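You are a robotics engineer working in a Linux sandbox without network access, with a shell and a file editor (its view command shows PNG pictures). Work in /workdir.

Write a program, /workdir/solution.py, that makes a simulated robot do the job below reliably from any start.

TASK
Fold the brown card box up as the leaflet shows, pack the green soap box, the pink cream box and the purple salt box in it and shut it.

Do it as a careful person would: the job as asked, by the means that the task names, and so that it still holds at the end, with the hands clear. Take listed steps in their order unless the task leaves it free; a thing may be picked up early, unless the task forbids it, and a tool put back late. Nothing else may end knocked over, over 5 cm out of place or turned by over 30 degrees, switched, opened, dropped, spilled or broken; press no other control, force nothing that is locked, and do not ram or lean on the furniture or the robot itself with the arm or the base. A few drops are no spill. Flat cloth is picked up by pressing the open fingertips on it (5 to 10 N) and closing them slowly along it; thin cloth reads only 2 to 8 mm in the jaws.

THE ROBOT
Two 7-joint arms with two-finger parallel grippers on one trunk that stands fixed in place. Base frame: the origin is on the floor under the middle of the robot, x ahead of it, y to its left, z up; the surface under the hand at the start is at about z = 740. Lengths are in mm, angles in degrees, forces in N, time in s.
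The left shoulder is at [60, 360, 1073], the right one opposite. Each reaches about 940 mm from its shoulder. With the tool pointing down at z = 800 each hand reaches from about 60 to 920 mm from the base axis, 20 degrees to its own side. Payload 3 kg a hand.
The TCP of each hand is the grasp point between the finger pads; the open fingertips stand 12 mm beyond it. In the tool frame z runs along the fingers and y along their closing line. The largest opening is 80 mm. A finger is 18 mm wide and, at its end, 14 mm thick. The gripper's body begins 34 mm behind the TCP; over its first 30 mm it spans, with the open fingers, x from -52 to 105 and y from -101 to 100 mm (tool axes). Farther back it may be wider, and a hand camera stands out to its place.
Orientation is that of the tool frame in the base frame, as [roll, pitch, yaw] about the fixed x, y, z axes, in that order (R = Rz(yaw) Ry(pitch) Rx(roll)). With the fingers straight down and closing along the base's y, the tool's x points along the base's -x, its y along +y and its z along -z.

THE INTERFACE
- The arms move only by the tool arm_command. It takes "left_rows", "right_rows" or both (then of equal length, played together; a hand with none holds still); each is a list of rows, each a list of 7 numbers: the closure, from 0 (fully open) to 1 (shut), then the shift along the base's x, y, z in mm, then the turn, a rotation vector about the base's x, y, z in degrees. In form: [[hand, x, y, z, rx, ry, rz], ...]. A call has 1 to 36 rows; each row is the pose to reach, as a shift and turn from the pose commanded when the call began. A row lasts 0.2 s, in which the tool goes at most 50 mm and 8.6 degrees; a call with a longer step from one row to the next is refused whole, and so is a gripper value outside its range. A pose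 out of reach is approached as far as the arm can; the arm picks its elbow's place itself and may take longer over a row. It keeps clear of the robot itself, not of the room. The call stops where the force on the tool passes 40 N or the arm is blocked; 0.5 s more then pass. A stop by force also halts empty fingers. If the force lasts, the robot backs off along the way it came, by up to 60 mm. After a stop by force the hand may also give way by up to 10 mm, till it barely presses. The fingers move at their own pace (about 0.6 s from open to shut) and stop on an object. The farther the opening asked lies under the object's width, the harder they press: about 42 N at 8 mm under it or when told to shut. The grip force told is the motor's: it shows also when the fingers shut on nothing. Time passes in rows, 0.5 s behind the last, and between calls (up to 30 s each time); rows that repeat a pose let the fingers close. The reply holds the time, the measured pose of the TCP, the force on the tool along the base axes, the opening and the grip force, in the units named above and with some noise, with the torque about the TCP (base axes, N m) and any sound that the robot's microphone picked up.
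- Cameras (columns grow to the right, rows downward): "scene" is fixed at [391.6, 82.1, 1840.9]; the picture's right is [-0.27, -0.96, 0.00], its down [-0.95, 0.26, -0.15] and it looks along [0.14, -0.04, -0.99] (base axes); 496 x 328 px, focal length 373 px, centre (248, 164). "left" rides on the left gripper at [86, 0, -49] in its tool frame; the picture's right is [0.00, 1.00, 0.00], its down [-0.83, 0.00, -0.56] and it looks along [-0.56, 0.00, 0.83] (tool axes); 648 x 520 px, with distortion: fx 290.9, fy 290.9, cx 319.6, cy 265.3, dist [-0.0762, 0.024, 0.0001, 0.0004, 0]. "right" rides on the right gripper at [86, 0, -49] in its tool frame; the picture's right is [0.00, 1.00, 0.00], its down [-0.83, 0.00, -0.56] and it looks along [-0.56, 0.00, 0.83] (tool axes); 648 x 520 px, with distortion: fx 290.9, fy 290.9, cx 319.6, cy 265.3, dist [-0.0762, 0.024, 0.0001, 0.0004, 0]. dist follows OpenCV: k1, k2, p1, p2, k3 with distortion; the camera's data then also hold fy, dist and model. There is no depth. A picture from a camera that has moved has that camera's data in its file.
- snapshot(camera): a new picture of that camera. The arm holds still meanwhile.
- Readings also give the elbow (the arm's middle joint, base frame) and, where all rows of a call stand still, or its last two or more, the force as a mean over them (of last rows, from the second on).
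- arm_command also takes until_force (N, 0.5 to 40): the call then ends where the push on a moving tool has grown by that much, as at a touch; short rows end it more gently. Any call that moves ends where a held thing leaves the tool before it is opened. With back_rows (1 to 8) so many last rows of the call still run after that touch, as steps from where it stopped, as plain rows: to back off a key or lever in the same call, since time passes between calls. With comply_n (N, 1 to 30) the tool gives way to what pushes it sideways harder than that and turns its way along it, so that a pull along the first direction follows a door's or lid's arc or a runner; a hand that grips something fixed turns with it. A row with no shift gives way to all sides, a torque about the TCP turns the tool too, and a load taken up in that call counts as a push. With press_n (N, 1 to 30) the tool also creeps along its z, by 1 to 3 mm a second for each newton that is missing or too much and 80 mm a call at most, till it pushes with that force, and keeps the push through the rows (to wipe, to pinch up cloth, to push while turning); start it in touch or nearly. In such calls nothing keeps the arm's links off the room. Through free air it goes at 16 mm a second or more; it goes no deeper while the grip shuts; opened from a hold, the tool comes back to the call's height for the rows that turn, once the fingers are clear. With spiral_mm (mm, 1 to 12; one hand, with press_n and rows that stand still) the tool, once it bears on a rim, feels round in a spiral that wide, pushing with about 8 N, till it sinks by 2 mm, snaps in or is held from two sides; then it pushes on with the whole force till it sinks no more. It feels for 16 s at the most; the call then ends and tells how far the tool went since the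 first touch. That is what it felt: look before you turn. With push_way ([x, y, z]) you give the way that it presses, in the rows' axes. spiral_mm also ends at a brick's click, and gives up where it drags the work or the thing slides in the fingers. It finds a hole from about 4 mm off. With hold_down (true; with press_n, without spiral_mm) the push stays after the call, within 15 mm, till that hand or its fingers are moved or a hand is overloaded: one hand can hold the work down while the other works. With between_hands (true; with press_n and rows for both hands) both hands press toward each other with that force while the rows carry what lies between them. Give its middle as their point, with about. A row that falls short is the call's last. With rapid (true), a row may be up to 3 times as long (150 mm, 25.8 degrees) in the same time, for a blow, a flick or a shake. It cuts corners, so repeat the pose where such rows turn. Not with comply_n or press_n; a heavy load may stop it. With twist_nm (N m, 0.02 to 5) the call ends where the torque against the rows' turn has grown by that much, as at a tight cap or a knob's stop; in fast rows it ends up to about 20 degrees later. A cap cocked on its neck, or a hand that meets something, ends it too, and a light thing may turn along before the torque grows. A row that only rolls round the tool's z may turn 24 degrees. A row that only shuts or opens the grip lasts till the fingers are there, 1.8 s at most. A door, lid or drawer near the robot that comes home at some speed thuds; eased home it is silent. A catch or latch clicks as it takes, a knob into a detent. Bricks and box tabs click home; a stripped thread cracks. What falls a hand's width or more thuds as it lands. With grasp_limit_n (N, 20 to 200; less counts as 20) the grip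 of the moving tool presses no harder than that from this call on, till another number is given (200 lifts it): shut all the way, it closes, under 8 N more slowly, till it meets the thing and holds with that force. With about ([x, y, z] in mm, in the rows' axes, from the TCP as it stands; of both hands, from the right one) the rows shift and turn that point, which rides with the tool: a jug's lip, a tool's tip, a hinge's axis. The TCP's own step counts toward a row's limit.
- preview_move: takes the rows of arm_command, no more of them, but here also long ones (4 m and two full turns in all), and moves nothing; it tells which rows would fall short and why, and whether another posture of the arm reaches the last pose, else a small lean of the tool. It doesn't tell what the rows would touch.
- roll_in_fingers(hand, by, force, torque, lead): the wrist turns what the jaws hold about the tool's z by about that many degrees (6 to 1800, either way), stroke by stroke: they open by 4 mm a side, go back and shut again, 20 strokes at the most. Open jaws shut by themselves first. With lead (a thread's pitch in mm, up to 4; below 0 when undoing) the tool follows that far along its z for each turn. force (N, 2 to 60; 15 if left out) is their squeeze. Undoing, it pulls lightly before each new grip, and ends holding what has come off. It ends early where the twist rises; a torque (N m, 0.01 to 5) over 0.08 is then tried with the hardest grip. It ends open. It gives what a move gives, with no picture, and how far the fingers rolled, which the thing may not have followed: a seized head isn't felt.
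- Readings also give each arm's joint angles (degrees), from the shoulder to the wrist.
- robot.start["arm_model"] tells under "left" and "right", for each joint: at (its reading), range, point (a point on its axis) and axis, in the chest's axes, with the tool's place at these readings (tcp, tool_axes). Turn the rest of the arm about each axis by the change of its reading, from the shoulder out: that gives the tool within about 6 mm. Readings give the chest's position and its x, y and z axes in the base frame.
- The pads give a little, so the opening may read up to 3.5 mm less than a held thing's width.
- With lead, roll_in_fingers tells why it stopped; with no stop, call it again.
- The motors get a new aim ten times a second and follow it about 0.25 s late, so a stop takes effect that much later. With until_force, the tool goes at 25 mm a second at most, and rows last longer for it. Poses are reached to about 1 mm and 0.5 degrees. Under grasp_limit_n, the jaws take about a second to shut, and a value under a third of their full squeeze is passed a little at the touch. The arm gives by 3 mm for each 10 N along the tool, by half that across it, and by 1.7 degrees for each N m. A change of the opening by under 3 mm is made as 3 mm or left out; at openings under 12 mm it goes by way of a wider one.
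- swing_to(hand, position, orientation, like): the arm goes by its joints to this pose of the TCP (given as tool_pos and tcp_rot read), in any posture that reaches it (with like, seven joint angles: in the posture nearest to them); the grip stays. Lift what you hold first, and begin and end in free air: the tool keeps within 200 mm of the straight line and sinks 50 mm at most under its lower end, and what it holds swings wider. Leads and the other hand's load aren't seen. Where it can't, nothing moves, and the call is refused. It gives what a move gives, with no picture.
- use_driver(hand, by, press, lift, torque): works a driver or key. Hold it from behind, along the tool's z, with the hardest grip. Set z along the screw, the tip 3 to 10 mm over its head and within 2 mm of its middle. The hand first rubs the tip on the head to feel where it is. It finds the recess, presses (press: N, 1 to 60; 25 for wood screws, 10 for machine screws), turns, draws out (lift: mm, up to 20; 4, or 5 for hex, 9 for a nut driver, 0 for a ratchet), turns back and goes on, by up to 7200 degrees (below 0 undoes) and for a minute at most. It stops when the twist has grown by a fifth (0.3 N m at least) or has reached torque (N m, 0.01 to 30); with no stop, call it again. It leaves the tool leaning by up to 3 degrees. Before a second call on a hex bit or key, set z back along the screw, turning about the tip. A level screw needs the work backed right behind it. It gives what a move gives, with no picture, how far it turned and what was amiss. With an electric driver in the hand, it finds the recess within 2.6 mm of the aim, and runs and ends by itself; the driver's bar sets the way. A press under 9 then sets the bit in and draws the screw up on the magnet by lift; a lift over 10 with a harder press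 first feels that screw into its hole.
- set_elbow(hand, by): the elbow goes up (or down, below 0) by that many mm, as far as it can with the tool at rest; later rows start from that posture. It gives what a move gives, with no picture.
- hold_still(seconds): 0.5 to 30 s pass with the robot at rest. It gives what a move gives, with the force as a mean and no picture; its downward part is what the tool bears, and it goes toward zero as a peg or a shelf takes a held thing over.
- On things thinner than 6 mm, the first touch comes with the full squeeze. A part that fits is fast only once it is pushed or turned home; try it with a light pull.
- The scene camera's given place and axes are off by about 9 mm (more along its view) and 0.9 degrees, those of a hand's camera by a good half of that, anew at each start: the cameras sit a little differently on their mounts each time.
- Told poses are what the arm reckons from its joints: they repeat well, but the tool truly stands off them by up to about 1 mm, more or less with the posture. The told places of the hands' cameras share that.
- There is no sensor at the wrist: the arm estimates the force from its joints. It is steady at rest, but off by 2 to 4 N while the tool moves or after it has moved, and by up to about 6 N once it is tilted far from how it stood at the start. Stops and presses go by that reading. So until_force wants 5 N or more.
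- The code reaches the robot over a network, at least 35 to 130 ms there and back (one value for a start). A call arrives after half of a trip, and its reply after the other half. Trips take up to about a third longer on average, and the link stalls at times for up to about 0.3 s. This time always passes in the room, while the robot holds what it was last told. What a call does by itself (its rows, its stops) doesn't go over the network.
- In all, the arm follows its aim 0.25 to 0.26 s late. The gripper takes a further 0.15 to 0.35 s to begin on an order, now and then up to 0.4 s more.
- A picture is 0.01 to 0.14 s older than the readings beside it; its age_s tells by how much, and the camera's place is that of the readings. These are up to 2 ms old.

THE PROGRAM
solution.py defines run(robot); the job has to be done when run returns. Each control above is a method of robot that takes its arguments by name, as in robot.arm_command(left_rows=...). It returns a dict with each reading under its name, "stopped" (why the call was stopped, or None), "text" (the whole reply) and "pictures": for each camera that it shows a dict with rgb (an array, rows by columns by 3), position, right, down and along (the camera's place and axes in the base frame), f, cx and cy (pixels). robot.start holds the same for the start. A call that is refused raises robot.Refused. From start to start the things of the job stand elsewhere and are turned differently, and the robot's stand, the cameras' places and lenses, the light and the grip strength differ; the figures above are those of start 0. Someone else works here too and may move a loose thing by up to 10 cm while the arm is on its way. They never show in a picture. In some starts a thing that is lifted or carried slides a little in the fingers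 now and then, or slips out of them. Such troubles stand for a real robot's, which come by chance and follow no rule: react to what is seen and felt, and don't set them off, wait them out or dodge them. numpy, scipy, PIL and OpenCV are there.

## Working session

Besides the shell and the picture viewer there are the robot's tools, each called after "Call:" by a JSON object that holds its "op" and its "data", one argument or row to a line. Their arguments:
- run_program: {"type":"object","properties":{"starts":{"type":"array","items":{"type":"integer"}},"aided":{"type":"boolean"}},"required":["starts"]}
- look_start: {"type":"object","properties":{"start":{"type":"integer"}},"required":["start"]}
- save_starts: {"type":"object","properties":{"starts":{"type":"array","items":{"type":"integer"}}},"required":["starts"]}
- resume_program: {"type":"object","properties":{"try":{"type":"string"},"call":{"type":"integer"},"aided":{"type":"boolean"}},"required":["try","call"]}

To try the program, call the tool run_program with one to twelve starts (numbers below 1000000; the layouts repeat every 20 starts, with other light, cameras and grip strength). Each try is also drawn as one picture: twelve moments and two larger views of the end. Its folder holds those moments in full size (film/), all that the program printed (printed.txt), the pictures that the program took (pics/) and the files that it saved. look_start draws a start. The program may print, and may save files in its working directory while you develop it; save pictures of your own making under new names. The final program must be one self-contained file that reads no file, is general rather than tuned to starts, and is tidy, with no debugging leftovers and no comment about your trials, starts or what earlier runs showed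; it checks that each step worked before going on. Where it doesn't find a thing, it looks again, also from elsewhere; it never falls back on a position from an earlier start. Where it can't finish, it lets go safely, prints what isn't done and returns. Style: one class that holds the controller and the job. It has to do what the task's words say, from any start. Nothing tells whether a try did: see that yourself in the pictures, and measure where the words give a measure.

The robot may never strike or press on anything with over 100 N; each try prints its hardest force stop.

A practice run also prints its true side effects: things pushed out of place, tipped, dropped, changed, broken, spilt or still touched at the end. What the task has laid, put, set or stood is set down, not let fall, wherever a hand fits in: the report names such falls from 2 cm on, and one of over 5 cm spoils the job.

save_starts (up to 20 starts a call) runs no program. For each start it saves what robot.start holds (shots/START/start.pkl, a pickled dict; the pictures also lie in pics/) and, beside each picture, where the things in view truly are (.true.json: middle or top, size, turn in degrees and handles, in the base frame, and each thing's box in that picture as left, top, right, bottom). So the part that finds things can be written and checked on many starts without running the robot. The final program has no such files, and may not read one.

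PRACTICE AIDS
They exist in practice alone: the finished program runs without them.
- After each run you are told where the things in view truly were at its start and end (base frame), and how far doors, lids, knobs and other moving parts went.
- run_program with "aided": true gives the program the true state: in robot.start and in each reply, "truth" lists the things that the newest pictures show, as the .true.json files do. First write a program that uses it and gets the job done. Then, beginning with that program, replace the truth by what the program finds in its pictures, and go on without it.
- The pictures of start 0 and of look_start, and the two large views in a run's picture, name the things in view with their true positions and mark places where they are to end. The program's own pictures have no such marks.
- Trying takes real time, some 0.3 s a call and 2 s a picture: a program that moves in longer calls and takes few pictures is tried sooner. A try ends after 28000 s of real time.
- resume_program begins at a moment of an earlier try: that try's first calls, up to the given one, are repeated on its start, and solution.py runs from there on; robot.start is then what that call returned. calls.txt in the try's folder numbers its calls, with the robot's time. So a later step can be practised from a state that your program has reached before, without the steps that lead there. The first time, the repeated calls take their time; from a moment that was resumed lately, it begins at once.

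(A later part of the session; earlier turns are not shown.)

```bash
cd /workdir; ls; cat src/a_head.py src/b_motion.py
```

```text
dev
pics
runs
shots
solution.py
src
start0
tools
view
"""Fold a card mailer box from its flat blank, pack three cartons in it and shut it.

Box frame: the origin is on the table under the middle of the base, Y points to the lid, X to the
side that is farther from the robot, z up. A hand's attitude is (heading, tilt, roll): heading is
the direction of its camera side, tilt leans the wrist to that side and roll along the closing
line. Lengths are in mm, angles in degrees, forces in N.
"""
import re
from contextlib import suppress
from functools import partial
from types import SimpleNamespace

import cv2
import numpy as np
from scipy.optimize import least_squares
from scipy.spatial import ConvexHull
from scipy.spatial.transform import Rotation

LEFT, RIGHT = "left", "right"
NEAR, FAR = -1, 1
CARD = 3.0
TIP = 12.0  # from the TCP to the fingertips
OPEN = 80.0
HOLDING_FORCE, PEELING_FORCE = 19.0, 26.0


def vec(*values):
    return np.array(values, float)


def sin(angle):
    return np.sin(np.radians(angle))


def cos(angle):
    return np.cos(np.radians(angle))


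def spin(angle):
    return Rotation.from_euler("z", angle, degrees=True)


def attitude(angles):
    return Rotation.from_euler("xyz", (angles[2] + 180, angles[1], angles[0]), degrees=True)


def both_halves(half):
    return half + [(-x, y) for x, y in reversed(half)]


# The blank, parents first. Each panel: parent, a point on its crease, the axis it folds about, outline.
PANELS = {
    "base": (None, (0, 0), (1, 0), both_halves([(86.5, -91.5), (86.5, 91.5)])),
    "front": ("base", (0, -91.5), (-1, 0), both_halves([(86.5, -149.5), (86.5, -91.5)])),
    "top": ("front", (0, -149.5), (-1, 0), both_halves([(84, -156.3), (85, -149.5)])),
    "inner": ("top", (0, -156.3), (-1, 0),
              both_halves([(29, -213.5), (31, -216.5), (65, -216.5), (67, -213.5), (81.5, -213.5), (84, -156.3)])),
    "back": ("base", (0, 91.5), (1, 0), both_halves([(86.5, 91.5), (86.5, 149.7)])),
    "lid": ("back", (0, 149.7), (1, 0), both_halves([(83, 149.7), (83, 323)])),
    "flap": ("lid", (0, 323), (1, 0), both_halves([(77.3, 323), (66.5, 371.7)])),
}
SIDE = [(86.5, -88), (145, -88), (145, 88), (86.5, 88)]
FRONT_EAR = [(88, -88), (143.3, -88), (143.3, -128), (133.5, -149), (88, -149)]
BACK_EAR = [(88, 88), (143.3, 88), (143.3, 127), (133.5, 147.6), (88, 147.6)]
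WING = [(81.7, 154), (98, 161.3), (112, 174.7), (122, 189), (132.5, 212), (132.5, 297), (81.7, 316)]
for s in (NEAR, FAR):
    PANELS["side", s] = "base", (s * 86.5, 0), (0, -s), [(s * x, y) for x, y in SIDE]
    PANELS["front ear", s] = ("side", s), (0, -88), (-1, 0), [(s * x, y) for x, y in FRONT_EAR]
    PANELS["back ear", s] = ("side", s), (0, 88), (1, 0), [(s * x, y) for x, y in BACK_EAR]
    PANELS["wing", s] = "lid", (s * 81.7, 0), (0, -s), [(s * x, y) for x, y in WING]

# Pixel classes, told apart by their colour against the table's.
OTHER, TABLE, BROWN, GREEN, PINK, PURPLE = range(6)

# Top-down maps of the table: corner, cells along x and y, cell size.
MAP_CORNER, MAP_SHAPE, CELL = vec(150, -620), (230, 360), 4.0

# Cartons in packing order: name, size, place in the box and the hand's heading there.
CARTONS = {
    GREEN: ("green soap box", (75, 48, 22), (-33, 31), 270),
    PINK: ("pink cream box", (95, 30, 22), (8, -38), 180),
    PURPLE: ("purple salt box", (70, 45, 22), (36, 31), 180),
}
LOOKOUTS = (380, -170), (560, -330), (520, -40)
LEAFLET_WIDTH, LEAFLET_LEAN = 420, 27

SHOULDERS = {LEFT: vec(60, 360, 1073), RIGHT: vec(60, -360, 1073)}
# A hand's outermost points, from its fingertips in the tool frame: fingers, palm ends, camera, back.
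HAND = vec((0, 20, 0), (0, -20, 0), (0, 101, -46), (0, -101, -46), (105, 0, -60), (-52, 0, -60))
UPRIGHT, HOLD_BASE, HOLD_LID = (180, 0, 0), (180, -8, 0), (270, 4, 0)
# Where a hand stands to look at the box: fingertips and attitude.
FRONT_VIEW = (-30, -165, 150), (270, 0, 0), 0, OPEN
BACK_VIEW = (0, 190, 150), (90, 0, 0), 0, OPEN
SIDE_VIEW = (0, 250, 240), (90, -10, 0), 0, OPEN
LID_VIEW = (0, 340, 150), (90, 5, 0), 0, OPEN


def station(hands, supported, yaws, best):
    """What a stage needs of the box's place: the hands' outermost poses, points on the table, a range of yaw."""
    return SimpleNamespace(hands=hands, supported=vec(*supported), yaws=yaws, best=vec(*best))


UNDER_BASE = [(-45, -90, 0), (-45, 90, 0), (90, -90, 0)]
WALL_STATION = station(
    [(LEFT, (0, 85, 0), HOLD_BASE), (RIGHT, (0, -232, 0), UPRIGHT), (RIGHT, (164, -76, 0), (270, 10, 0)),
     (RIGHT, (155, -128, 26), (270, 12, -20)), (RIGHT, (-155, -128, 26), (270, 12, 20))],
    [(-95, -90, 0), (-95, 130, 0), (-30, -235, 0)], (-15, 15), (500, 130, 0))
EAR_STATIONS = {s: station(
    [(RIGHT, (0, -86, 15), UPRIGHT), (LEFT, (s * 126, 100, 36), (90, 6, 0)), (LEFT, (s * 86, 135, 36), (90, 6, 0))],
    UNDER_BASE, (-30, -5), (500, 115, -20)) for s in (NEAR, FAR)}
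TIPPING_STATION = station(
    [(LEFT, (0, -86, 15), UPRIGHT), (LEFT, (0, 14, 159), (180, 0, 60)), (LEFT, (0, 106, 182), (180, 0, 90)),
     (RIGHT, (36, 31, 120), UPRIGHT)], UNDER_BASE + [(-60, 300, 0)], (-20, 10), (500, 100, 0))
WING_STATION = station(
    [(RIGHT, (0, -86, 15), UPRIGHT), (RIGHT, (0, 163, 0), HOLD_LID), (LEFT, (-152, 288, 0), (90, 21, 0))],
    UNDER_BASE + [(-135, 288, 0)], (-25, -15), (520, -20, -20))
LID_STATION = station(
    [(RIGHT, (0, -86, 15), UPRIGHT), (RIGHT, (0, 163, 0), HOLD_LID), (RIGHT, (0, 324, 33), UPRIGHT),
     (LEFT, (152, 288, 0), (90, 21, 0)), (LEFT, (0, 390, 0), UPRIGHT), (LEFT, (0, 70, 45), (180, 0, 42))],
    UNDER_BASE + [(-60, 370, 0)], (-15, 5), (545, -130, 0))


class BoxPacker:
    """Finds the blank and the cartons, and folds, packs and shuts the box with both arms."""

    def __init__(self, robot):
        self.robot, self.reading = robot, robot.start
        self.aim = {LEFT: vec(0, 0, 0, 110, 0, 0, OPEN), RIGHT: vec(0, 0, 0, 250, 0, 0, OPEN)}
        self.aim = {hand: self.measured(hand) for hand in self.aim}
        self.cast, self.mounts = {}, {camera: np.zeros(6) for camera in (LEFT, RIGHT, "scene")}
        self.rim_points = {name: self.along_outline(panel[3]) for name, panel in PANELS.items()}
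        self.table, self.table_edges, self.leaflet, self.cartons = 740.0, None, None, {}
        self.box, self.folds = vec(520, 120, 0), dict.fromkeys(PANELS, 0.0)
        self.hold, self.bending, self.clicks, self.failures = None, [], 0, 0

    # ------------------------------------------------------------------ motion
    # A waypoint is the TCP's place, the attitude and the opening; an opening of NaN keeps the last one.

    def measured(self, hand):
        roll, tilt, heading = self.reading[hand + "_tcp_rot"]
        heading += 360 * round((self.aim[hand][3] - heading) / 360)
        return vec(*self.reading[hand + "_tool_pos"], heading, tilt, roll % 360 - 180, self.aim[hand][6])

    def at(self, point, angles, finger=0, gap=np.nan):
        """Waypoint with the fingertips on a box-frame point; finger picks a spot along the closing line."""
        angles = vec(*angles) + (self.box[2], 0, 0)
        return vec(*self.world(vec(*point)) - attitude(angles).apply((0, finger, TIP)), *angles, gap)

    def tip(self, waypoint, finger=0):
        return self.local(waypoint[:3] + attitude(waypoint[3:6]).apply((0, finger, TIP)))

    def shifted(self, hand, shift=(0, 0, 0), gap=np.nan):
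        return vec(*self.aim[hand][:3] + spin(self.box[2]).apply(shift), *self.aim[hand][3:6], gap)

    def opening(self, hand):
        return self.reading[hand + "_finger_gap"]

    def rows_through(self, ways, step, turn):
        """Cut the hands' ways into rows that they play together."""
        rows = {hand: [self.aim[hand]] for hand in ways}
        for index in range(max(map(len, ways.values()))):
            legs = {hand: np.nan_to_num(way[min(index, len(way) - 1)] - rows[hand][-1]) for hand, way in ways.items()}
            length = max(max(np.linalg.norm(leg[:3]) / step, np.linalg.norm(leg[3:6]) / turn) for leg in legs.values())
            count = int(length - 1e-6) + 1
            for hand, leg in legs.items():
                start = rows[hand][-1]
                rows[hand] += [start + leg * vec(*[(k + 1) / count] * 6, 1) for k in range(count)]
        return {hand: np.array(rows[hand][1:]) for hand in ways}

    def command(self, hand, row):
        turn = attitude(row[3:6]) * attitude(self.aim[hand][3:6]).inv()
        return vec(np.clip(1 - row[6] / OPEN, 0, 1), *(row - self.aim[hand])[:3], *turn.as_rotvec(degrees=True)).tolist()

    def move(self, left=(), right=(), step=40, turn=7, carrying=False, roughly=False, **options):
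        """Lead the hands through their waypoints. Tells whether a touch that was asked for ended the move.

        Card that leaves the fingers matters only when carrying, and falling short does not when going roughly.
        """
        rows = self.rows_through({hand: way for hand, way in ((LEFT, left), (RIGHT, right)) if len(way)}, step, turn)
        while all(map(len, rows.values())):
            turned = np.max([np.abs(rows[hand][:36, 3:6] - self.aim[hand][3:6]).sum(1) for hand in rows], 0)
            count = int(np.cumprod(turned < 150).sum())
            self.reading = self.robot.arm_command(
                **{hand + "_rows": [self.command(hand, row) for row in rows[hand][:count]] for hand in rows}, **options)
            stopped, text = self.reading["stopped"], self.reading["text"]
            self.clicks += text.partition("heard:")[2].partition("\n")[0].count("click")
            if stopped and (row := re.search(r"in row (\d+)", text)):
                count = max(int(row[1]) - 1, 1)
            for hand in rows:
                self.aim[hand], rows[hand] = rows[hand][count - 1], rows[hand][count:]
            if stopped:
                self.aim = {hand: self.measured(hand) for hand in self.aim}
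                if "until_force" in options and "as much as was asked" in text:
                    return True
                if carrying or "left the tool" not in text:
                    raise RuntimeError(f"a move was cut short ({stopped})")
                rows = self.rows_through(rows, step, turn)
            elif "out of reach" in text and self.resync(rows):
                if not roughly:
                    raise RuntimeError("a pose was out of reach")
                break
        return False

    def resync(self, hands):
        """Take the measured pose as the aim of each hand that stands well off its aim; tells whether one did."""
        astray = [hand for hand in hands if np.linalg.norm((self.measured(hand) - self.aim[hand])[:6]) > 5]
        self.aim.update({hand: self.measured(hand) for hand in astray})
        return bool(astray)

    def go(self, hand, *way, **options):
        return self.move(**{hand: way}, **options)

    def wait(self, seconds):
        self.reading = self.robot.hold_still(seconds=seconds)

    def grip(self, hand, gap, rows=4, **options):
        self.go(hand, *[self.shifted(hand, gap=gap)] * rows, **options)

    def risen(self, hand, height):
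        return self.shifted(hand, (0, 0, max(0, height - self.tip(self.aim[hand])[2])))

    def untwist(self, hand):
        """Turn a wrist that has flipped over back, away from the box; tells whether it had."""
        joints, spot = self.reading[hand + "_joint angles"], self.parked(hand)[-1]
        if abs(joints[4]) < 90 or joints[5] > 0 or self.tip(self.aim[hand])[2] < 100:
            return False
        self.reading = self.robot.swing_to(hand=hand, position=spot[:3].tolist(), like=list(self.robot.start[hand + "_joint angles"]),
                                           orientation=attitude(spot[3:6]).as_euler("xyz", degrees=True).tolist())
        self.aim[hand][3] = spot[3]
        self.aim[hand] = self.measured(hand)
        return True

    def parked(self, hand):
        """The way up and aside to where a hand is clear of the other's work."""
        side = 1 if hand == LEFT else -1
        aside = max(380, side * self.box[1] + 330)
        return [self.risen(hand, 130), vec(400, side * aside, self.table + 230, 180 - 50 * side, 0, 0, np.nan)]
```

```bash
cd /workdir; cat src/e_job.py
```

```text
    # ------------------------------------------------------------------ holding and moving the box

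    def holds(self, hand, part):
        return self.hold is not None and (self.hold.hand, self.hold.part) == (hand, part)

    def attach(self, hand, part):
        pose = self.measured(hand)
        self.hold = SimpleNamespace(hand=hand, part=part, point=self.tip(pose), heading=pose[3] - self.box[2])

    def track(self):
        """Follow the box by the hand that holds it."""
        pose = self.measured(self.hold.hand)
        self.box[2] = pose[3] - self.hold.heading
        self.box[:2] += spin(self.box[2]).apply(self.tip(pose) - self.hold.point)[:2]

    def lift_off(self, hand):
        """Open the hand if it holds the box, and lift it clear."""
        if self.hold and self.hold.hand == hand:
            self.hold = None
            self.grip(hand, max(self.aim[hand][6], 32), rows=3)
        self.go(hand, self.shifted(hand, (0, 0, 25)), step=12, roughly=True)
        self.go(hand, self.risen(hand, 130), roughly=True)
        self.resync([hand])

    def let_go(self):
        if self.hold:
            self.lift_off(self.hold.hand)

    def hover(self, spots, creases=()):
        """Bring hands to their spots above the box and look, until the box stays where it was aimed at."""
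        for _ in range(4):
            self.move(**{hand: [self.risen(hand, 130), self.at(*spot)] for hand, spot in spots.items()}, roughly=True)
            self.resync(spots)
            if self.locate(*spots, creases=creases) < 25:
                return
        raise RuntimeError("the box keeps moving")

    def inspect(self, hand, spot):
        """Look at the held box from a spot above it, which measures the creases that are being bent."""
        self.track()
        self.go(hand, self.at(*spot), roughly=True)
        if self.untwist(hand):
            self.go(hand, self.at(*spot), roughly=True)
        moved = self.locate(hand)
        self.attach(self.hold.hand, self.hold.part)
        return moved

    def expect(self, crease, least):
        if self.folds[crease] < least:
            raise RuntimeError(f"the crease stands at only {self.folds[crease]:.0f} degrees")

    def bear_down(self, hand, part, point, angles):
        """Hold a panel by putting the fingertips on it at a point and pressing."""
        self.go(hand, self.at((*point, 9), angles), step=25)
        if not self.go(hand, self.at((*point, -3), angles), step=3, until_force=7):
            raise RuntimeError("no card was felt under the fingers")
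        self.press(hand, HOLDING_FORCE)
        self.attach(hand, part)

    def press(self, hand, force, brace=(0, 0)):
        """Bring a hand's downward push to this force, braced against a shove; a pressing arm strays outward."""
        inward = (self.local(SHOULDERS[hand]) - self.tip(self.aim[hand]))[:2]
        for share in (1, 0):
            depth = (force - self.reading[hand + "_ft_force"][2]) / 2.6
            if share or abs(depth) > 1:
                shift = share * vec(*brace) + 0.25 * depth * inward / np.linalg.norm(inward)
                self.go(hand, self.shifted(hand, (*shift, -depth)), step=4)

    def hold_base(self):
        if self.holds(LEFT, "base"):
            return
        self.let_go()
        self.hover({LEFT: ((0, 85, 130), HOLD_BASE, 0, OPEN), RIGHT: FRONT_VIEW}, self.wall_creases())
        self.bear_down(LEFT, "base", (0, 85), HOLD_BASE)
        if self.inspect(RIGHT, FRONT_VIEW) > 12:
            raise RuntimeError("the blank has been moved")

    def wall_creases(self):
        return [name for name in (("side", NEAR), ("side", FAR), "front") if self.folds[name]]

    def pinch(self, hand, part):
        """Take hold of the rolled front wall or of a raised side; the other hand keeps aside."""
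        if self.holds(hand, part):
            return
        self.let_go()
        other = LEFT if hand == RIGHT else RIGHT
        self.go(other, *self.parked(other))
        depth = 28 if self.folds["back"] else 18  # packed cartons lie behind the front wall
        (x, y, z), angles = ((0, -88, depth), UPRIGHT) if part == "front" else ((88 * part[1], -30, 24), (270, 0, 0))
        self.hover({hand: ((x, y, 140), angles, 0, 40)}, ["back"] if self.folds["back"] else ())
        self.go(hand, self.at((x, y, 72), angles), self.at((x, y, z), angles), step=25)
        self.grip(hand, 0, rows=5)
        self.attach(hand, part)
        if part == "front":
            self.hold.point[1] = -88.2
            self.track()
            self.check_pinch()

    def check_pinch(self):
        if not 7 < self.opening(self.hold.hand) < 13:
            raise RuntimeError("the front wall is not between the fingers")

    def held_at(self, lift, tipped=0):
        """The holding hand's waypoint for the box lifted, and tipped about the foot of its back wall."""
        foot = vec(0, 92, 0)
        point = foot + Rotation.from_euler("x", -tipped, degrees=True).apply(self.hold.point - foot)
        return self.at(point + (0, 0, lift), (self.hold.heading, 0, tipped))

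    def slide_to(self, box):
        """Slide the pinched box over the table."""
        self.go(self.hold.hand, self.held_at(0))
        self.box = box.copy()
        try:
            self.go(self.hold.hand, self.held_at(0), step=20, turn=4, carrying=True)
        finally:
            self.track()

    def bring_to(self, station, hand, part):
        """Take the box to where a stage's work can be done, if it is not there."""
        if self.plan(station) is not None:
            self.pinch(hand, part)
            if (box := self.plan(station)) is not None:
                self.slide_to(box)

    # ------------------------------------------------------------------ folding

    def peel(self, hand, crease, outward, width, angles, dip, arc, away):
        """Lift a flat panel by the friction of a finger's side on its edge, and draw the finger away from it."""
        facing = np.sign(attitude(angles).apply((0, -1, 0))[:2] @ outward)

        def spot(out, z):
            return self.at((*crease + out * outward, z), (*angles[:2], 1.5 * facing), 14 * facing, gap=0)

        self.track()
        self.go(hand, spot(width + 5, 85), spot(width + 3, 20))
        sole = 9 * sin(angles[1])
        for beside in (3, 7):
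            self.go(hand, spot(width + beside, sole + 6), step=20)
            self.go(hand, spot(width + beside, sole - 3), step=1.5, until_force=5)
            if self.tip(self.aim[hand], 14 * facing)[2] < sole + 2.2:
                break
        self.go(hand, self.shifted(hand, (0, 0, 0.4)))
        self.press(self.hold.hand, PEELING_FORCE, outward)
        level = self.tip(self.aim[hand], 14 * facing)[2]
        self.track()
        way = [spot(width, level), spot(width - 7, level - dip)]
        more = min(self.failures, 2) + 2 * (outward[0] < 0)
        way += [spot((width - 7 - more * min(a / 15, 1)) * cos(a), level + width * sin(a) - 0.1 * a) for a in arc]
        self.go(hand, *way, step=10)
        self.go(hand, spot(*away), step=22)
        self.press(self.hold.hand, HOLDING_FORCE, -outward)
        self.track()
        return facing

    def fold_up(self, hand, crease, outward, width, angles, tilt, dip, last, seconds):
        """Peel a panel up, get behind it and bend it to the last angle, from which it springs back."""
        crease, outward = vec(*crease), vec(*outward)
        facing = self.peel(hand, crease, outward, width, angles, dip, (0.1, 3, 8, 15, 25, 35, 45, 55), (width + 5, 36))

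        def spot(out, z):
            return self.at((*crease + out * outward, z), (angles[0], tilt, 0), 14 * facing)

        def behind(a):
            if a <= 90:
                return spot((width - 4.5) * cos(a) + 1.5 * sin(a), width * sin(a) - 11)
            return spot((width - 10) * cos(a) + 1.5 * sin(a), 1.5 + (width - 10) * sin(a) - 1.5 * cos(a))

        low, arc = 4 + 6 * sin(tilt), [24, 32, 40, 50, 62, 75, *range(90, min(last, 135) + 1, 15), last]
        self.go(hand, spot(width + 5, low), spot(width - 5, low + 1), *map(behind, arc), step=20)
        self.wait(seconds)
        self.go(hand, *[behind(a) for a in arc[::-1] if a >= 75], spot(width / 2, 50), spot(width / 2, 85))

    def raise_side(self, side):
        self.hold_base()
        self.bending, dip = [("side", side), ("front ear", side), ("back ear", side)], 1 if side == FAR else -0.5
        self.fold_up(RIGHT, (86.5 * side, -72), (side, 0), 58.5, (270, 8 * (side == NEAR), 0), 10, dip, 160, 5)
        self.folds.update({("side", side): 87, ("front ear", side): -20, ("back ear", side): -20})
        self.inspect(RIGHT, FRONT_VIEW)
        if self.folds["side", side] < 30:
            self.folds["front ear", side] = self.folds["back ear", side] = 0
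        self.expect(("side", side), 81)

    def place_blank(self, side):
        self.bring_to(WALL_STATION, RIGHT, ("side", side))
        self.hold_base()
        if self.slack(self.box[None], WALL_STATION)[0] < -15:
            raise RuntimeError("the blank is not where there is room to fold it")

    def fold_front_ear(self, side):
        """Swing the ear in with one finger, then straddle the side so that it stays upright while the ear is creased."""
        self.hold_base()
        self.bending = [("front ear", side), ("side", side)]
        self.track()
        swing = [(126, -128, 95), (126, -128, 26)]
        swing += [(88 - 46 * sin(a), -97 - 46 * cos(a), 26) for a in (-30, -10, 10, 30, 50, 65, 80)]
        way = [self.at((side * x, y, z), (270, 12, -20 * side), 29 * side, gap=30) for x, y, z in swing]
        self.go(RIGHT, *way[:2], step=25)
        self.go(RIGHT, *way[2:])

        def astride(*points):
            return [self.at((side * x, y, z), (270, tilt, 0), -15 * side) for x, y, z, tilt in points]

        self.go(RIGHT, *astride((98, -101, 28, 8), (98, -91, 29, 10), (89, -85, 30, 14), (88, -50, 31, 20)), step=20)
        self.wait(1.5)
        self.go(RIGHT, *astride((88.5, -88, 30, 16), (93, -106, 34, 12), (98, -115, 90, 8)), step=25)
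        self.folds["front ear", side] = 82
        self.inspect(RIGHT, FRONT_VIEW)
        self.expect(("front ear", side), 50)

    def lift_front(self):
        """Crease the front wall a little, so that a finger can push it up."""
        self.hold_base()
        self.bending = ["front"]
        for _ in range(3):
            self.go(RIGHT, self.at((0, -222, 120), UPRIGHT, 14, gap=0))
            self.peel(RIGHT, vec(0, -91.5), vec(0, -1), 122, UPRIGHT, 0, (2, 5, 10, 17, 25, 33, 42, 52, 62), (94, 115))
            self.folds["front"] = 14
            self.inspect(RIGHT, ((0, -215, 140), UPRIGHT))
            if self.folds["front"] > 13.5:
                return
        self.expect("front", 11)

    def roll_front(self):
        """Stand the front wall up, roll the inner wall over the ears and squeeze it down."""
        def spot(y, z, roll, finger, gap=np.nan):
            return self.at((0, y, z), (180, 0, -roll), finger, gap)

        def rolling(front, curl, out):
            top = vec(-91.5 - 58 * cos(front), 1.5 + 58 * sin(front))
            top += 6.8 * vec(-cos(front + 0.6 * curl), sin(front + 0.6 * curl))
            slope = front + curl
            off = 1.5 + 7 * abs(sin(slope - 145))
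            return spot(*top + out * vec(-cos(slope), sin(slope)) - off * vec(sin(slope), cos(slope)), 35, 28)

        def tucking(curl, out, roll):
            pad = vec(-91.5, 59.5) + 6.8 * vec(sin(0.55 * curl), cos(0.55 * curl))
            pad += out * vec(sin(curl), cos(curl)) + 1.5 * vec(-cos(curl), sin(curl))
            gap = (pad[0] + 93.5) / cos(roll)
            return spot(*pad - gap / 2 * vec(cos(roll), sin(roll)), roll, 0, gap)

        self.hold_base()
        self.bending = ["front", "top"]
        self.track()
        self.go(RIGHT, spot(-222, 140, 0, 14, 0), spot(-222, 70, 0, 14), spot(-220, 7, 0, 14), step=30)
        self.go(RIGHT, spot(-209, 8, 0, 14), spot(-205, 24, 0, 14), spot(-198, 40, 3, 14), spot(-187, 55, 8, 14), step=20)
        self.go(RIGHT, spot(-161, 77, 15, 34, 40), spot(-137, 85, 25, 34), step=10)
        self.go(RIGHT, spot(-115, 78, 30, 34), spot(-97, 69, 30, 34), spot(-92, 69, 30, 34), step=15)
        self.folds["front"] = 55
        self.wait(2)
        self.track()
        self.go(RIGHT, spot(-115, 72, 30, 34), spot(-138, 98, 35, 34, 42), step=15)
        self.go(RIGHT, rolling(66, 12, 41), rolling(73, 22, 41), rolling(78, 35, 40), rolling(78, 50, 39),
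                rolling(79, 62, 38), spot(-60, 80, 35, 28), step=12)
        self.go(RIGHT, spot(-59, 66, 35, 28), step=6)
        self.track()
        self.hold = None
        self.go(LEFT, self.at((0, 85, 14), HOLD_BASE), self.at((0, 230, 130), HOLD_BASE))
        self.resync([LEFT])
        self.go(RIGHT, tucking(105, 27, 30), tucking(115, 28, 22), tucking(125, 29, 15), tucking(135, 29, 8),
                tucking(145, 30, 0), tucking(155, 30, 0), tucking(165, 30, 0), *[spot(-88, 29, 0, 0, 6)] * 4, step=8)
        if not 8 < self.opening(RIGHT) < 26:
            raise RuntimeError("the inner wall did not go down")
        self.folds.update({"front": 90, "top": 90, "inner": 85, ("front ear", NEAR): 90, ("front ear", FAR): 90,
                           ("side", NEAR): 90, ("side", FAR): 90})
        self.go(RIGHT, *[spot(-83, 37, 0, 0, 20)] * 3, *[spot(-79, 37, 0, 0, 30)] * 3, step=8)

    def lock_tabs(self):
        """Squeeze the inner wall against the front wall and push its two tabs into their slots."""
        def astride(z, gap, rows=1, y=-86):
            return [self.at((0, y, z), UPRIGHT, gap=gap)] * rows

        if self.tip(self.aim[RIGHT])[2] > 60:
            self.hover({RIGHT: ((0, -79, 140), UPRIGHT, 0, 44)})
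            self.go(RIGHT, *astride(72, 44, y=-79))
        self.go(RIGHT, *astride(16, np.nan, y=-79), step=8)
        self.go(RIGHT, *astride(16, 0, 6))
        for _ in range(7):
            if self.opening(RIGHT) > 11.5:
                self.go(RIGHT, *astride(16, self.opening(RIGHT) + 1, 3))
                self.go(RIGHT, *astride(16, 0, 4))
        for gap in (7, 6, 8, 5):
            if self.clicks < 2:
                self.go(RIGHT, *astride(17, 15, 2), *astride(17, gap, 5), *astride(8, gap, 2), step=4.5)
        self.go(RIGHT, *astride(8, 15, 3), *astride(3, 15, 2), step=3)
        self.go(RIGHT, *astride(17, 15), *astride(17, 0, 4))
        self.attach(RIGHT, "front")
        self.hold.point[1] = -88.2
        self.track()
        self.check_pinch()
        if self.clicks < 2:
            raise RuntimeError("the tabs did not click home")
        self.folds["inner"] = 90

    def fold_back_ear(self, side):
        def around(a, z=36):
            off = 16 * abs(cos(a)) + 10 * abs(sin(a))
            point = (side * (86.5 - 40 * sin(a) + off * cos(a)), 89 + 40 * cos(a) + off * sin(a), z)
            return self.at(point, (90, 6, 0), gap=0)

        self.pinch(RIGHT, "front")
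        self.bring_to(EAR_STATIONS[side], RIGHT, "front")
        self.go(RIGHT, self.held_at(-9), step=5)
        self.bending = [("back ear", side)]
        self.inspect(LEFT, BACK_VIEW)
        self.go(LEFT, around(-45, 100), *map(around, (-45, -20, 5, 30, 55, 80, 105, 130, 145, 158)), step=30)
        self.wait(2.5)
        self.go(LEFT, around(130), around(105), around(80), around(70, 100), step=30)
        self.folds["back ear", side] = 92
        self.inspect(LEFT, BACK_VIEW)
        self.expect(("back ear", side), 50)

    def fold_back_wall(self):
        """Tip the tray onto its back wall, which lies on the table, and stand it down again."""
        self.pinch(LEFT, "front")
        self.bring_to(TIPPING_STATION, LEFT, "front")
        self.folds["back"] = 30
        try:
            self.go(LEFT, *[self.held_at(1, angle) for angle in range(0, 91, 5)], step=25, turn=5.1, carrying=True)
            self.wait(4)
        finally:
            tipped = self.aim[LEFT][5]
            self.go(LEFT, *[self.held_at(1, angle) for angle in (*np.arange(tipped, 0, -5), 0)], step=25, turn=5.1)
        self.let_go()
        self.hover({LEFT: SIDE_VIEW}, ["back"])
        self.expect("back", 12)

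    # ------------------------------------------------------------------ packing

    def over_carton(self, kind, z, gap=np.nan):
        """Waypoint across the carton with the fingertips z above its underside."""
        carton, heading = self.cartons[kind], np.clip(CARTONS[kind][3] + self.box[2], 200, 280)
        return vec(*carton.place + (0, 0, z + TIP), carton.yaw + 180 * round((heading - carton.yaw) / 180), 0, 0, gap)

    def seek(self, kind):
        """Stand the right hand above the carton, where it has just been seen; a poor sight is tried from aside."""
        lookouts = [vec(x, y, self.table + 290, 180, -15, 0, OPEN) for x, y in LOOKOUTS]
        aside = 0
        for _ in range(10):
            known = self.cartons.get(kind)
            if known:
                spot = self.over_carton(kind, 110, known.size[1] + 20)
                spot[:3] += spin(spot[3]).apply((0, aside, 0))
                self.go(RIGHT, self.risen(RIGHT, 110), spot)
                del self.cartons[kind]
            elif lookouts:
                self.go(RIGHT, self.risen(RIGHT, 130), lookouts.pop(0))
            else:
                break
            self.resync([RIGHT])
            seen = self.find_carton(self.look(RIGHT), kind)
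            if seen:
                self.cartons[kind] = seen
                moved = np.linalg.norm(seen.place - known.place) if known else np.inf
                if moved < 25 and seen.misfit < 1.5 or aside and moved < 5:
                    return seen
                aside = 0 if moved >= 25 else -35 if aside > 0 else 35
        raise RuntimeError("it cannot be found")

    def is_packed(self, kind):
        carton, slot = self.cartons[kind], CARTONS[kind][2]
        corners = spin(carton.yaw).apply((np.indices((2, 2, 1)).reshape(3, -1).T - 0.5) * carton.size) + carton.place
        near_slot = np.linalg.norm(self.local(carton.place)[:2] - slot) < 8
        return near_slot and np.abs(self.local(corners)[:, :2] - (0, 2)).max() < 75

    def pack(self, kind):
        for margin in (20, 12, 8, 8):
            carton = self.seek(kind)
            if self.is_packed(kind):
                return
            depth, gap = carton.size[2] - 9, carton.size[1] + margin
            self.go(RIGHT, self.over_carton(kind, 90, gap), self.over_carton(kind, depth + 25), step=30)
            if self.go(RIGHT, self.over_carton(kind, depth), step=5, until_force=12):
                continue
            self.grip(RIGHT, 0, rows=6, grasp_limit_n=20)
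            if abs(self.opening(RIGHT) - carton.size[1]) < 5:
                self.put_in(kind, depth)
            else:
                self.grip(RIGHT, carton.size[1] + 12, grasp_limit_n=200)
        if not (self.seek(kind) and self.is_packed(kind)):
            raise RuntimeError("it does not lie in its place in the box")

    def put_in(self, kind, depth):
        """Carry the gripped carton to its place and set it down; if that fails, set it back where it was."""
        carton, (_, _, slot, heading) = self.cartons[kind], CARTONS[kind]

        def over_slot(z):
            return self.at((*slot, CARD + depth + z), (heading, 0, 0))

        try:
            self.go(RIGHT, self.over_carton(kind, depth + 15), self.over_carton(kind, depth + 70), step=25, carrying=True)
            self.go(RIGHT, over_slot(70), step=30, carrying=True)
            self.locate(LEFT)
            self.go(RIGHT, over_slot(70), over_slot(14), step=20, carrying=True)
            self.go(RIGHT, over_slot(-0.5), step=4, until_force=10)
            if self.tip(self.aim[RIGHT])[2] > CARD + depth + 12:
                raise RuntimeError("something is in its way")
            carton.place, carton.yaw = self.world(vec(*slot, CARD)), heading + self.box[2]
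        except RuntimeError as trouble:
            print(f"{CARTONS[kind][0]}: {trouble}")
            self.go(RIGHT, self.risen(RIGHT, depth + 75))
            if abs(self.opening(RIGHT) - carton.size[1]) < 5:
                self.go(RIGHT, self.over_carton(kind, depth + 75), self.over_carton(kind, depth + 25), step=30)
                self.go(RIGHT, self.over_carton(kind, depth), step=5, until_force=10)
        self.grip(RIGHT, carton.size[1] + 5, grasp_limit_n=200)
        self.go(RIGHT, self.shifted(RIGHT, (0, 0, 25)), self.risen(RIGHT, 110), step=25)
        self.locate(LEFT)

    # ------------------------------------------------------------------ shutting

    def place_tray(self, station):
        self.bring_to(station, RIGHT, "front")
        self.hold_lid()
        if self.slack(self.box[None], station)[0] < -15:
            raise RuntimeError("the box is not where there is room to shut it")

    def hold_lid(self):
        """Press the lid flat on the table, so that its wings and flap can be creased."""
        if self.holds(RIGHT, "lid"):
            return
        self.let_go()
        self.hover({RIGHT: ((0, -20, 170), HOLD_LID, 0, 76), LEFT: ((0, 340, 230), *LID_VIEW[1:])}, ["back"])
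        self.go(RIGHT, *[self.at((0, y, z), HOLD_LID) for y, z in ((150, 130), (154, 50), (160, 22))], step=25)
        self.folds["back"] = 0.1
        self.bear_down(RIGHT, "lid", (0, 163), HOLD_LID)
        if self.inspect(LEFT, LID_VIEW) > 20:
            raise RuntimeError("the box has been moved")

    def fold_wing(self, side):
        self.hold_lid()
        self.bending = [("wing", side)]
        self.fold_up(LEFT, (81.7 * side, 288), (side, 0), 51.3, (90, 21, 0), 21, 1, 165, 4)
        self.folds["wing", side] = 96
        self.inspect(LEFT, LID_VIEW)
        self.expect(("wing", side), 88)

    def fold_flap(self):
        self.hold_lid()
        self.bending = ["flap"]
        self.go(LEFT, self.at((0, 385, 110), (135, 0, 0), gap=0))
        self.fold_up(LEFT, (0, 323), (0, 1), 48, UPRIGHT, 0, 1, 105, 2)
        self.folds["flap"] = 56
        self.inspect(LEFT, LID_VIEW)
        self.expect("flap", 42)

    def on_flap(self, back, lid, flap, roll):
        """The right hand's waypoint with a finger on the flap's outside, for the given crease angles."""
        slope = back + lid + flap
        hinge = vec(91.5, 1.5) + 58.2 * vec(cos(back), sin(back)) + 173.3 * vec(cos(back + lid), sin(back + lid))
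        hinge += 1.5 * vec(sin(slope), -cos(slope))
        out, drop, finger = (48, 8, 40) if slope < 90 else (40, 0, 40) if slope < 180 - roll else (26, 0, 54)
        return self.at((0, *hinge + out * vec(cos(slope), sin(slope)) - (0, drop)), (180, 0, roll), finger, OPEN)

    def cupping(self, roll, y=93.5, z=45):
        """The left hand's waypoint with one finger behind the back wall and the other over the lid."""
        return self.at((0, y, z), (180, 0, roll), 40, OPEN)

    def shut_lid(self):
        """Swing the lid over by its flap, tuck the flap in behind the front wall and press the lid home."""
        self.let_go()
        self.move(self.parked(LEFT), [self.risen(RIGHT, 130)])
        self.hover({RIGHT: ((0, 250, 170), (200, 0, 0), 0, OPEN)}, ["back"])
        self.go(RIGHT, self.at((0, 364, 100), UPRIGHT, 40), self.at((0, 364, 33), UPRIGHT, 40))
        for stage in ([(0, 0, 56, 0), (0, 0, 66, 0), (3, 10, 66, 0)], [(12, 18, 64, 0), (25, 28, 62, 0)],
                      [(38, 38, 61, 0), (50, 47, 60, 0)], [(62, 55, 60, -10), (74, 62, 60, -20), (84, 67, 62, -25)]):
            self.go(RIGHT, *[self.on_flap(*angles) for angles in stage], step=12)
        self.folds.update(back=86, lid=61, flap=86)
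        self.go(LEFT, self.at((0, 240, 170), (150, 0, 0), gap=OPEN))
        self.locate(LEFT, creases=["back", "lid"])
        self.expect("back", 70)
        self.go(LEFT, self.cupping(20, 230, 130), self.cupping(44, 130, 60), self.cupping(44, 110, 45), step=30)
        self.go(LEFT, self.cupping(42), step=6)
        for stage, roll in (([(88, 68, 80)], 38), ([(90, 68, 92), (90, 68, 104)], 34), ([(90, 73, 103), (90, 78, 100)], 22)):
            self.move([self.cupping(roll)], [self.on_flap(*angles, -25) for angles in stage], step=6, turn=4)
        self.go(RIGHT, self.shifted(RIGHT, (0, -25, 8)), step=6)
        self.go(RIGHT, self.shifted(RIGHT, (0, -60, 30)))
        self.go(LEFT, self.cupping(17), self.cupping(12), self.cupping(12, z=42), step=3, turn=2)
        self.wait(5)
        self.go(LEFT, self.cupping(12, 100, 50), self.cupping(12, 130, 130), step=8)
        self.folds.update(back=89, lid=92, flap=88)
        self.hover({LEFT: ((0, 200, 170), (90, 0, 0)), RIGHT: ((0, -200, 170), (270, 0, 0))}, ["back", "lid"])
        self.expect("lid", 174 - self.folds["back"])

    # ------------------------------------------------------------------ the job

    def survey(self):
        """Find the blank, learn how the hand cameras sit on their mounts, and map the table."""
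        def views_from(left, right):
            self.move([vec(*left[:2], self.table + left[2], *left[3:], 0, OPEN)],
                      [vec(*right[:2], self.table + right[2], *right[3:], 0, OPEN)])
            return [self.look(LEFT), self.look(RIGHT)]

        self.mounts = {camera: np.zeros(6) for camera in self.mounts}
        views = views_from((380, 300, 290, 180, -15), (380, -170, 290, 180, -15))
        if self.search(views, range(-90, 91, 4)) < 0.6:
            views = views_from((520, 360, 330, 180, -15), (520, -60, 330, 180, -15))
            self.search(views + [self.look("scene")], range(-180, 180, 4))
        x, y = min(self.box[0], 520), self.box[1]
        views += views_from((x, y + 220, 260, 90, -10), (x, y - 200, 260, 270, -10))
        views += views_from((x - 20, y + 200, 200, 180, -5), (x - 20, y - 170, 200, 180, -5))
        if self.fit(views, calibrate=True, spans=(16, 8, 4, 3)) < 300 or not all(self.agrees([view]) for view in views):
            raise RuntimeError("the blank is not seen alike from all sides")
        self.map_room(views)
        self.note_cartons(views)

    def steps(self):
        yield "find the blank", self.survey
        first = NEAR if self.box[2] > -15 else FAR
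        yield "raise the first side", partial(self.raise_side, first)
        yield "bring the blank within reach", partial(self.place_blank, first)
        yield "raise the second side", partial(self.raise_side, -first)
        yield "fold the far front ear", partial(self.fold_front_ear, FAR)
        yield "fold the near front ear", partial(self.fold_front_ear, NEAR)
        yield "lift the front wall", self.lift_front
        yield "roll the inner wall in", self.roll_front
        yield "lock the tabs", self.lock_tabs
        yield "fold the near back ear", partial(self.fold_back_ear, NEAR)
        yield "fold the far back ear", partial(self.fold_back_ear, FAR)
        yield "fold the back wall", self.fold_back_wall
        for kind, (name, *_) in CARTONS.items():
            yield f"pack the {name}", partial(self.pack, kind)
        yield "lay the lid out", partial(self.place_tray, WING_STATION)
        yield "fold the near wing", partial(self.fold_wing, NEAR)
        yield "bring the lid within reach", partial(self.place_tray, LID_STATION)
        yield "fold the far wing", partial(self.fold_wing, FAR)
        yield "fold the flap", self.fold_flap
        yield "shut the lid", self.shut_lid

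    def attempt(self, name, step):
        self.bending = []
        for failures in range(5):
            self.failures = failures
            try:
                step()
                return True
            except (RuntimeError, self.robot.Refused) as trouble:
                print(f"Trouble trying to {name}: {trouble}.")
                self.withdraw()
        return False

    def withdraw(self):
        """Lift both hands clear, the working one first."""
        for hand in sorted(self.aim, key=lambda hand: bool(self.hold) and self.hold.hand == hand):
            with suppress(RuntimeError, self.robot.Refused):
                self.lift_off(hand)
                self.untwist(hand)

    def run(self):
        steps = self.steps()
        for name, step in steps:
            if not self.attempt(name, step):
                print("Not done:", ", ".join([name, *[later for later, _ in steps]]) + ".")
                break
        else:
            print("The box is folded, packed and shut.")
        with suppress(RuntimeError, self.robot.Refused):
            self.move(self.parked(LEFT), self.parked(RIGHT))


def run(robot):
    BoxPacker(robot).run()
```

```bash
cd /workdir; cat dev/x2.py; cat dev/mk.py; ls dev tools
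```

```text
_go=Dev.go
def go(s,hand,*way,**o):
    if sys._getframe(1).f_code.co_name=='fold_up' and len(way)>10:
        _go(s,hand,*way[:8],**o)
        for w in way[8:-1]: _go(s,hand,w,**o)
        for k in (0.2,0.4,0.6,0.8,1): _go(s,hand,way[-2]+k*np.nan_to_num(way[-1]-way[-2]),**o)
        return
    return _go(s,hand,*way,**o)
Dev.go=go
"mk.py final | dev [until=STEP] [maxt=N] [RUN:markprefix[:as step] ...]"
import sys,glob,pickle
src=''.join(open(f).read() for f in sorted(glob.glob('/workdir/src/?_*.py')))
if sys.argv[1]=='dev':
    res=[]; o=dict(until=None,maxt='4',exp=None)
    for a in sys.argv[2:]:
        if '=' in a: k,v=a.split('='); o[k]=v; continue
        r,m,*z=a.split(':'); run=sorted(glob.glob(f'/workdir/runs/{r}' if 'start' in r else f'/workdir/runs/{r}*'))[-1]; M=pickle.load(open(run+'/marks.pkl','rb'))
        name=[k for k in M if m in k][0]; res.append((z[0] if z else name,pickle.dumps(M[name]).hex())); print('resume',run.split('/')[-1],M[name]['n'],name)
    src+=open('/workdir/dev/harness.py').read()+f"RESUME={res!r}\nUNTIL={o['until']!r}\nMAXT={o['maxt']}\n"
    if o['exp']: src+=open(f"/workdir/dev/{o['exp']}.py").read()
open('/workdir/solution.py','w').write(src); compile(src,'s','exec')
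dev:
build.py
build.sh
e1.py
e2.py
e3.py
e4.py
e5.py
harness.py
j1.py
j2.py
lib.py
mk.py
s1.py
x1.py
x2.py

tools:
arms.py
clear.py
colors.py
fk.py
front.py
geo.py
ik.py
jl.py
layouts.py
mock.py
peels.py
rectall.py
sheet.py
sumlog.py
survey.py
t1.py
t2.py
t3.py
t4.py
t5.py
t6.py
t7.py
t8.py
tc.py
tc2.py
tl.py
tls.py
vt.py
```

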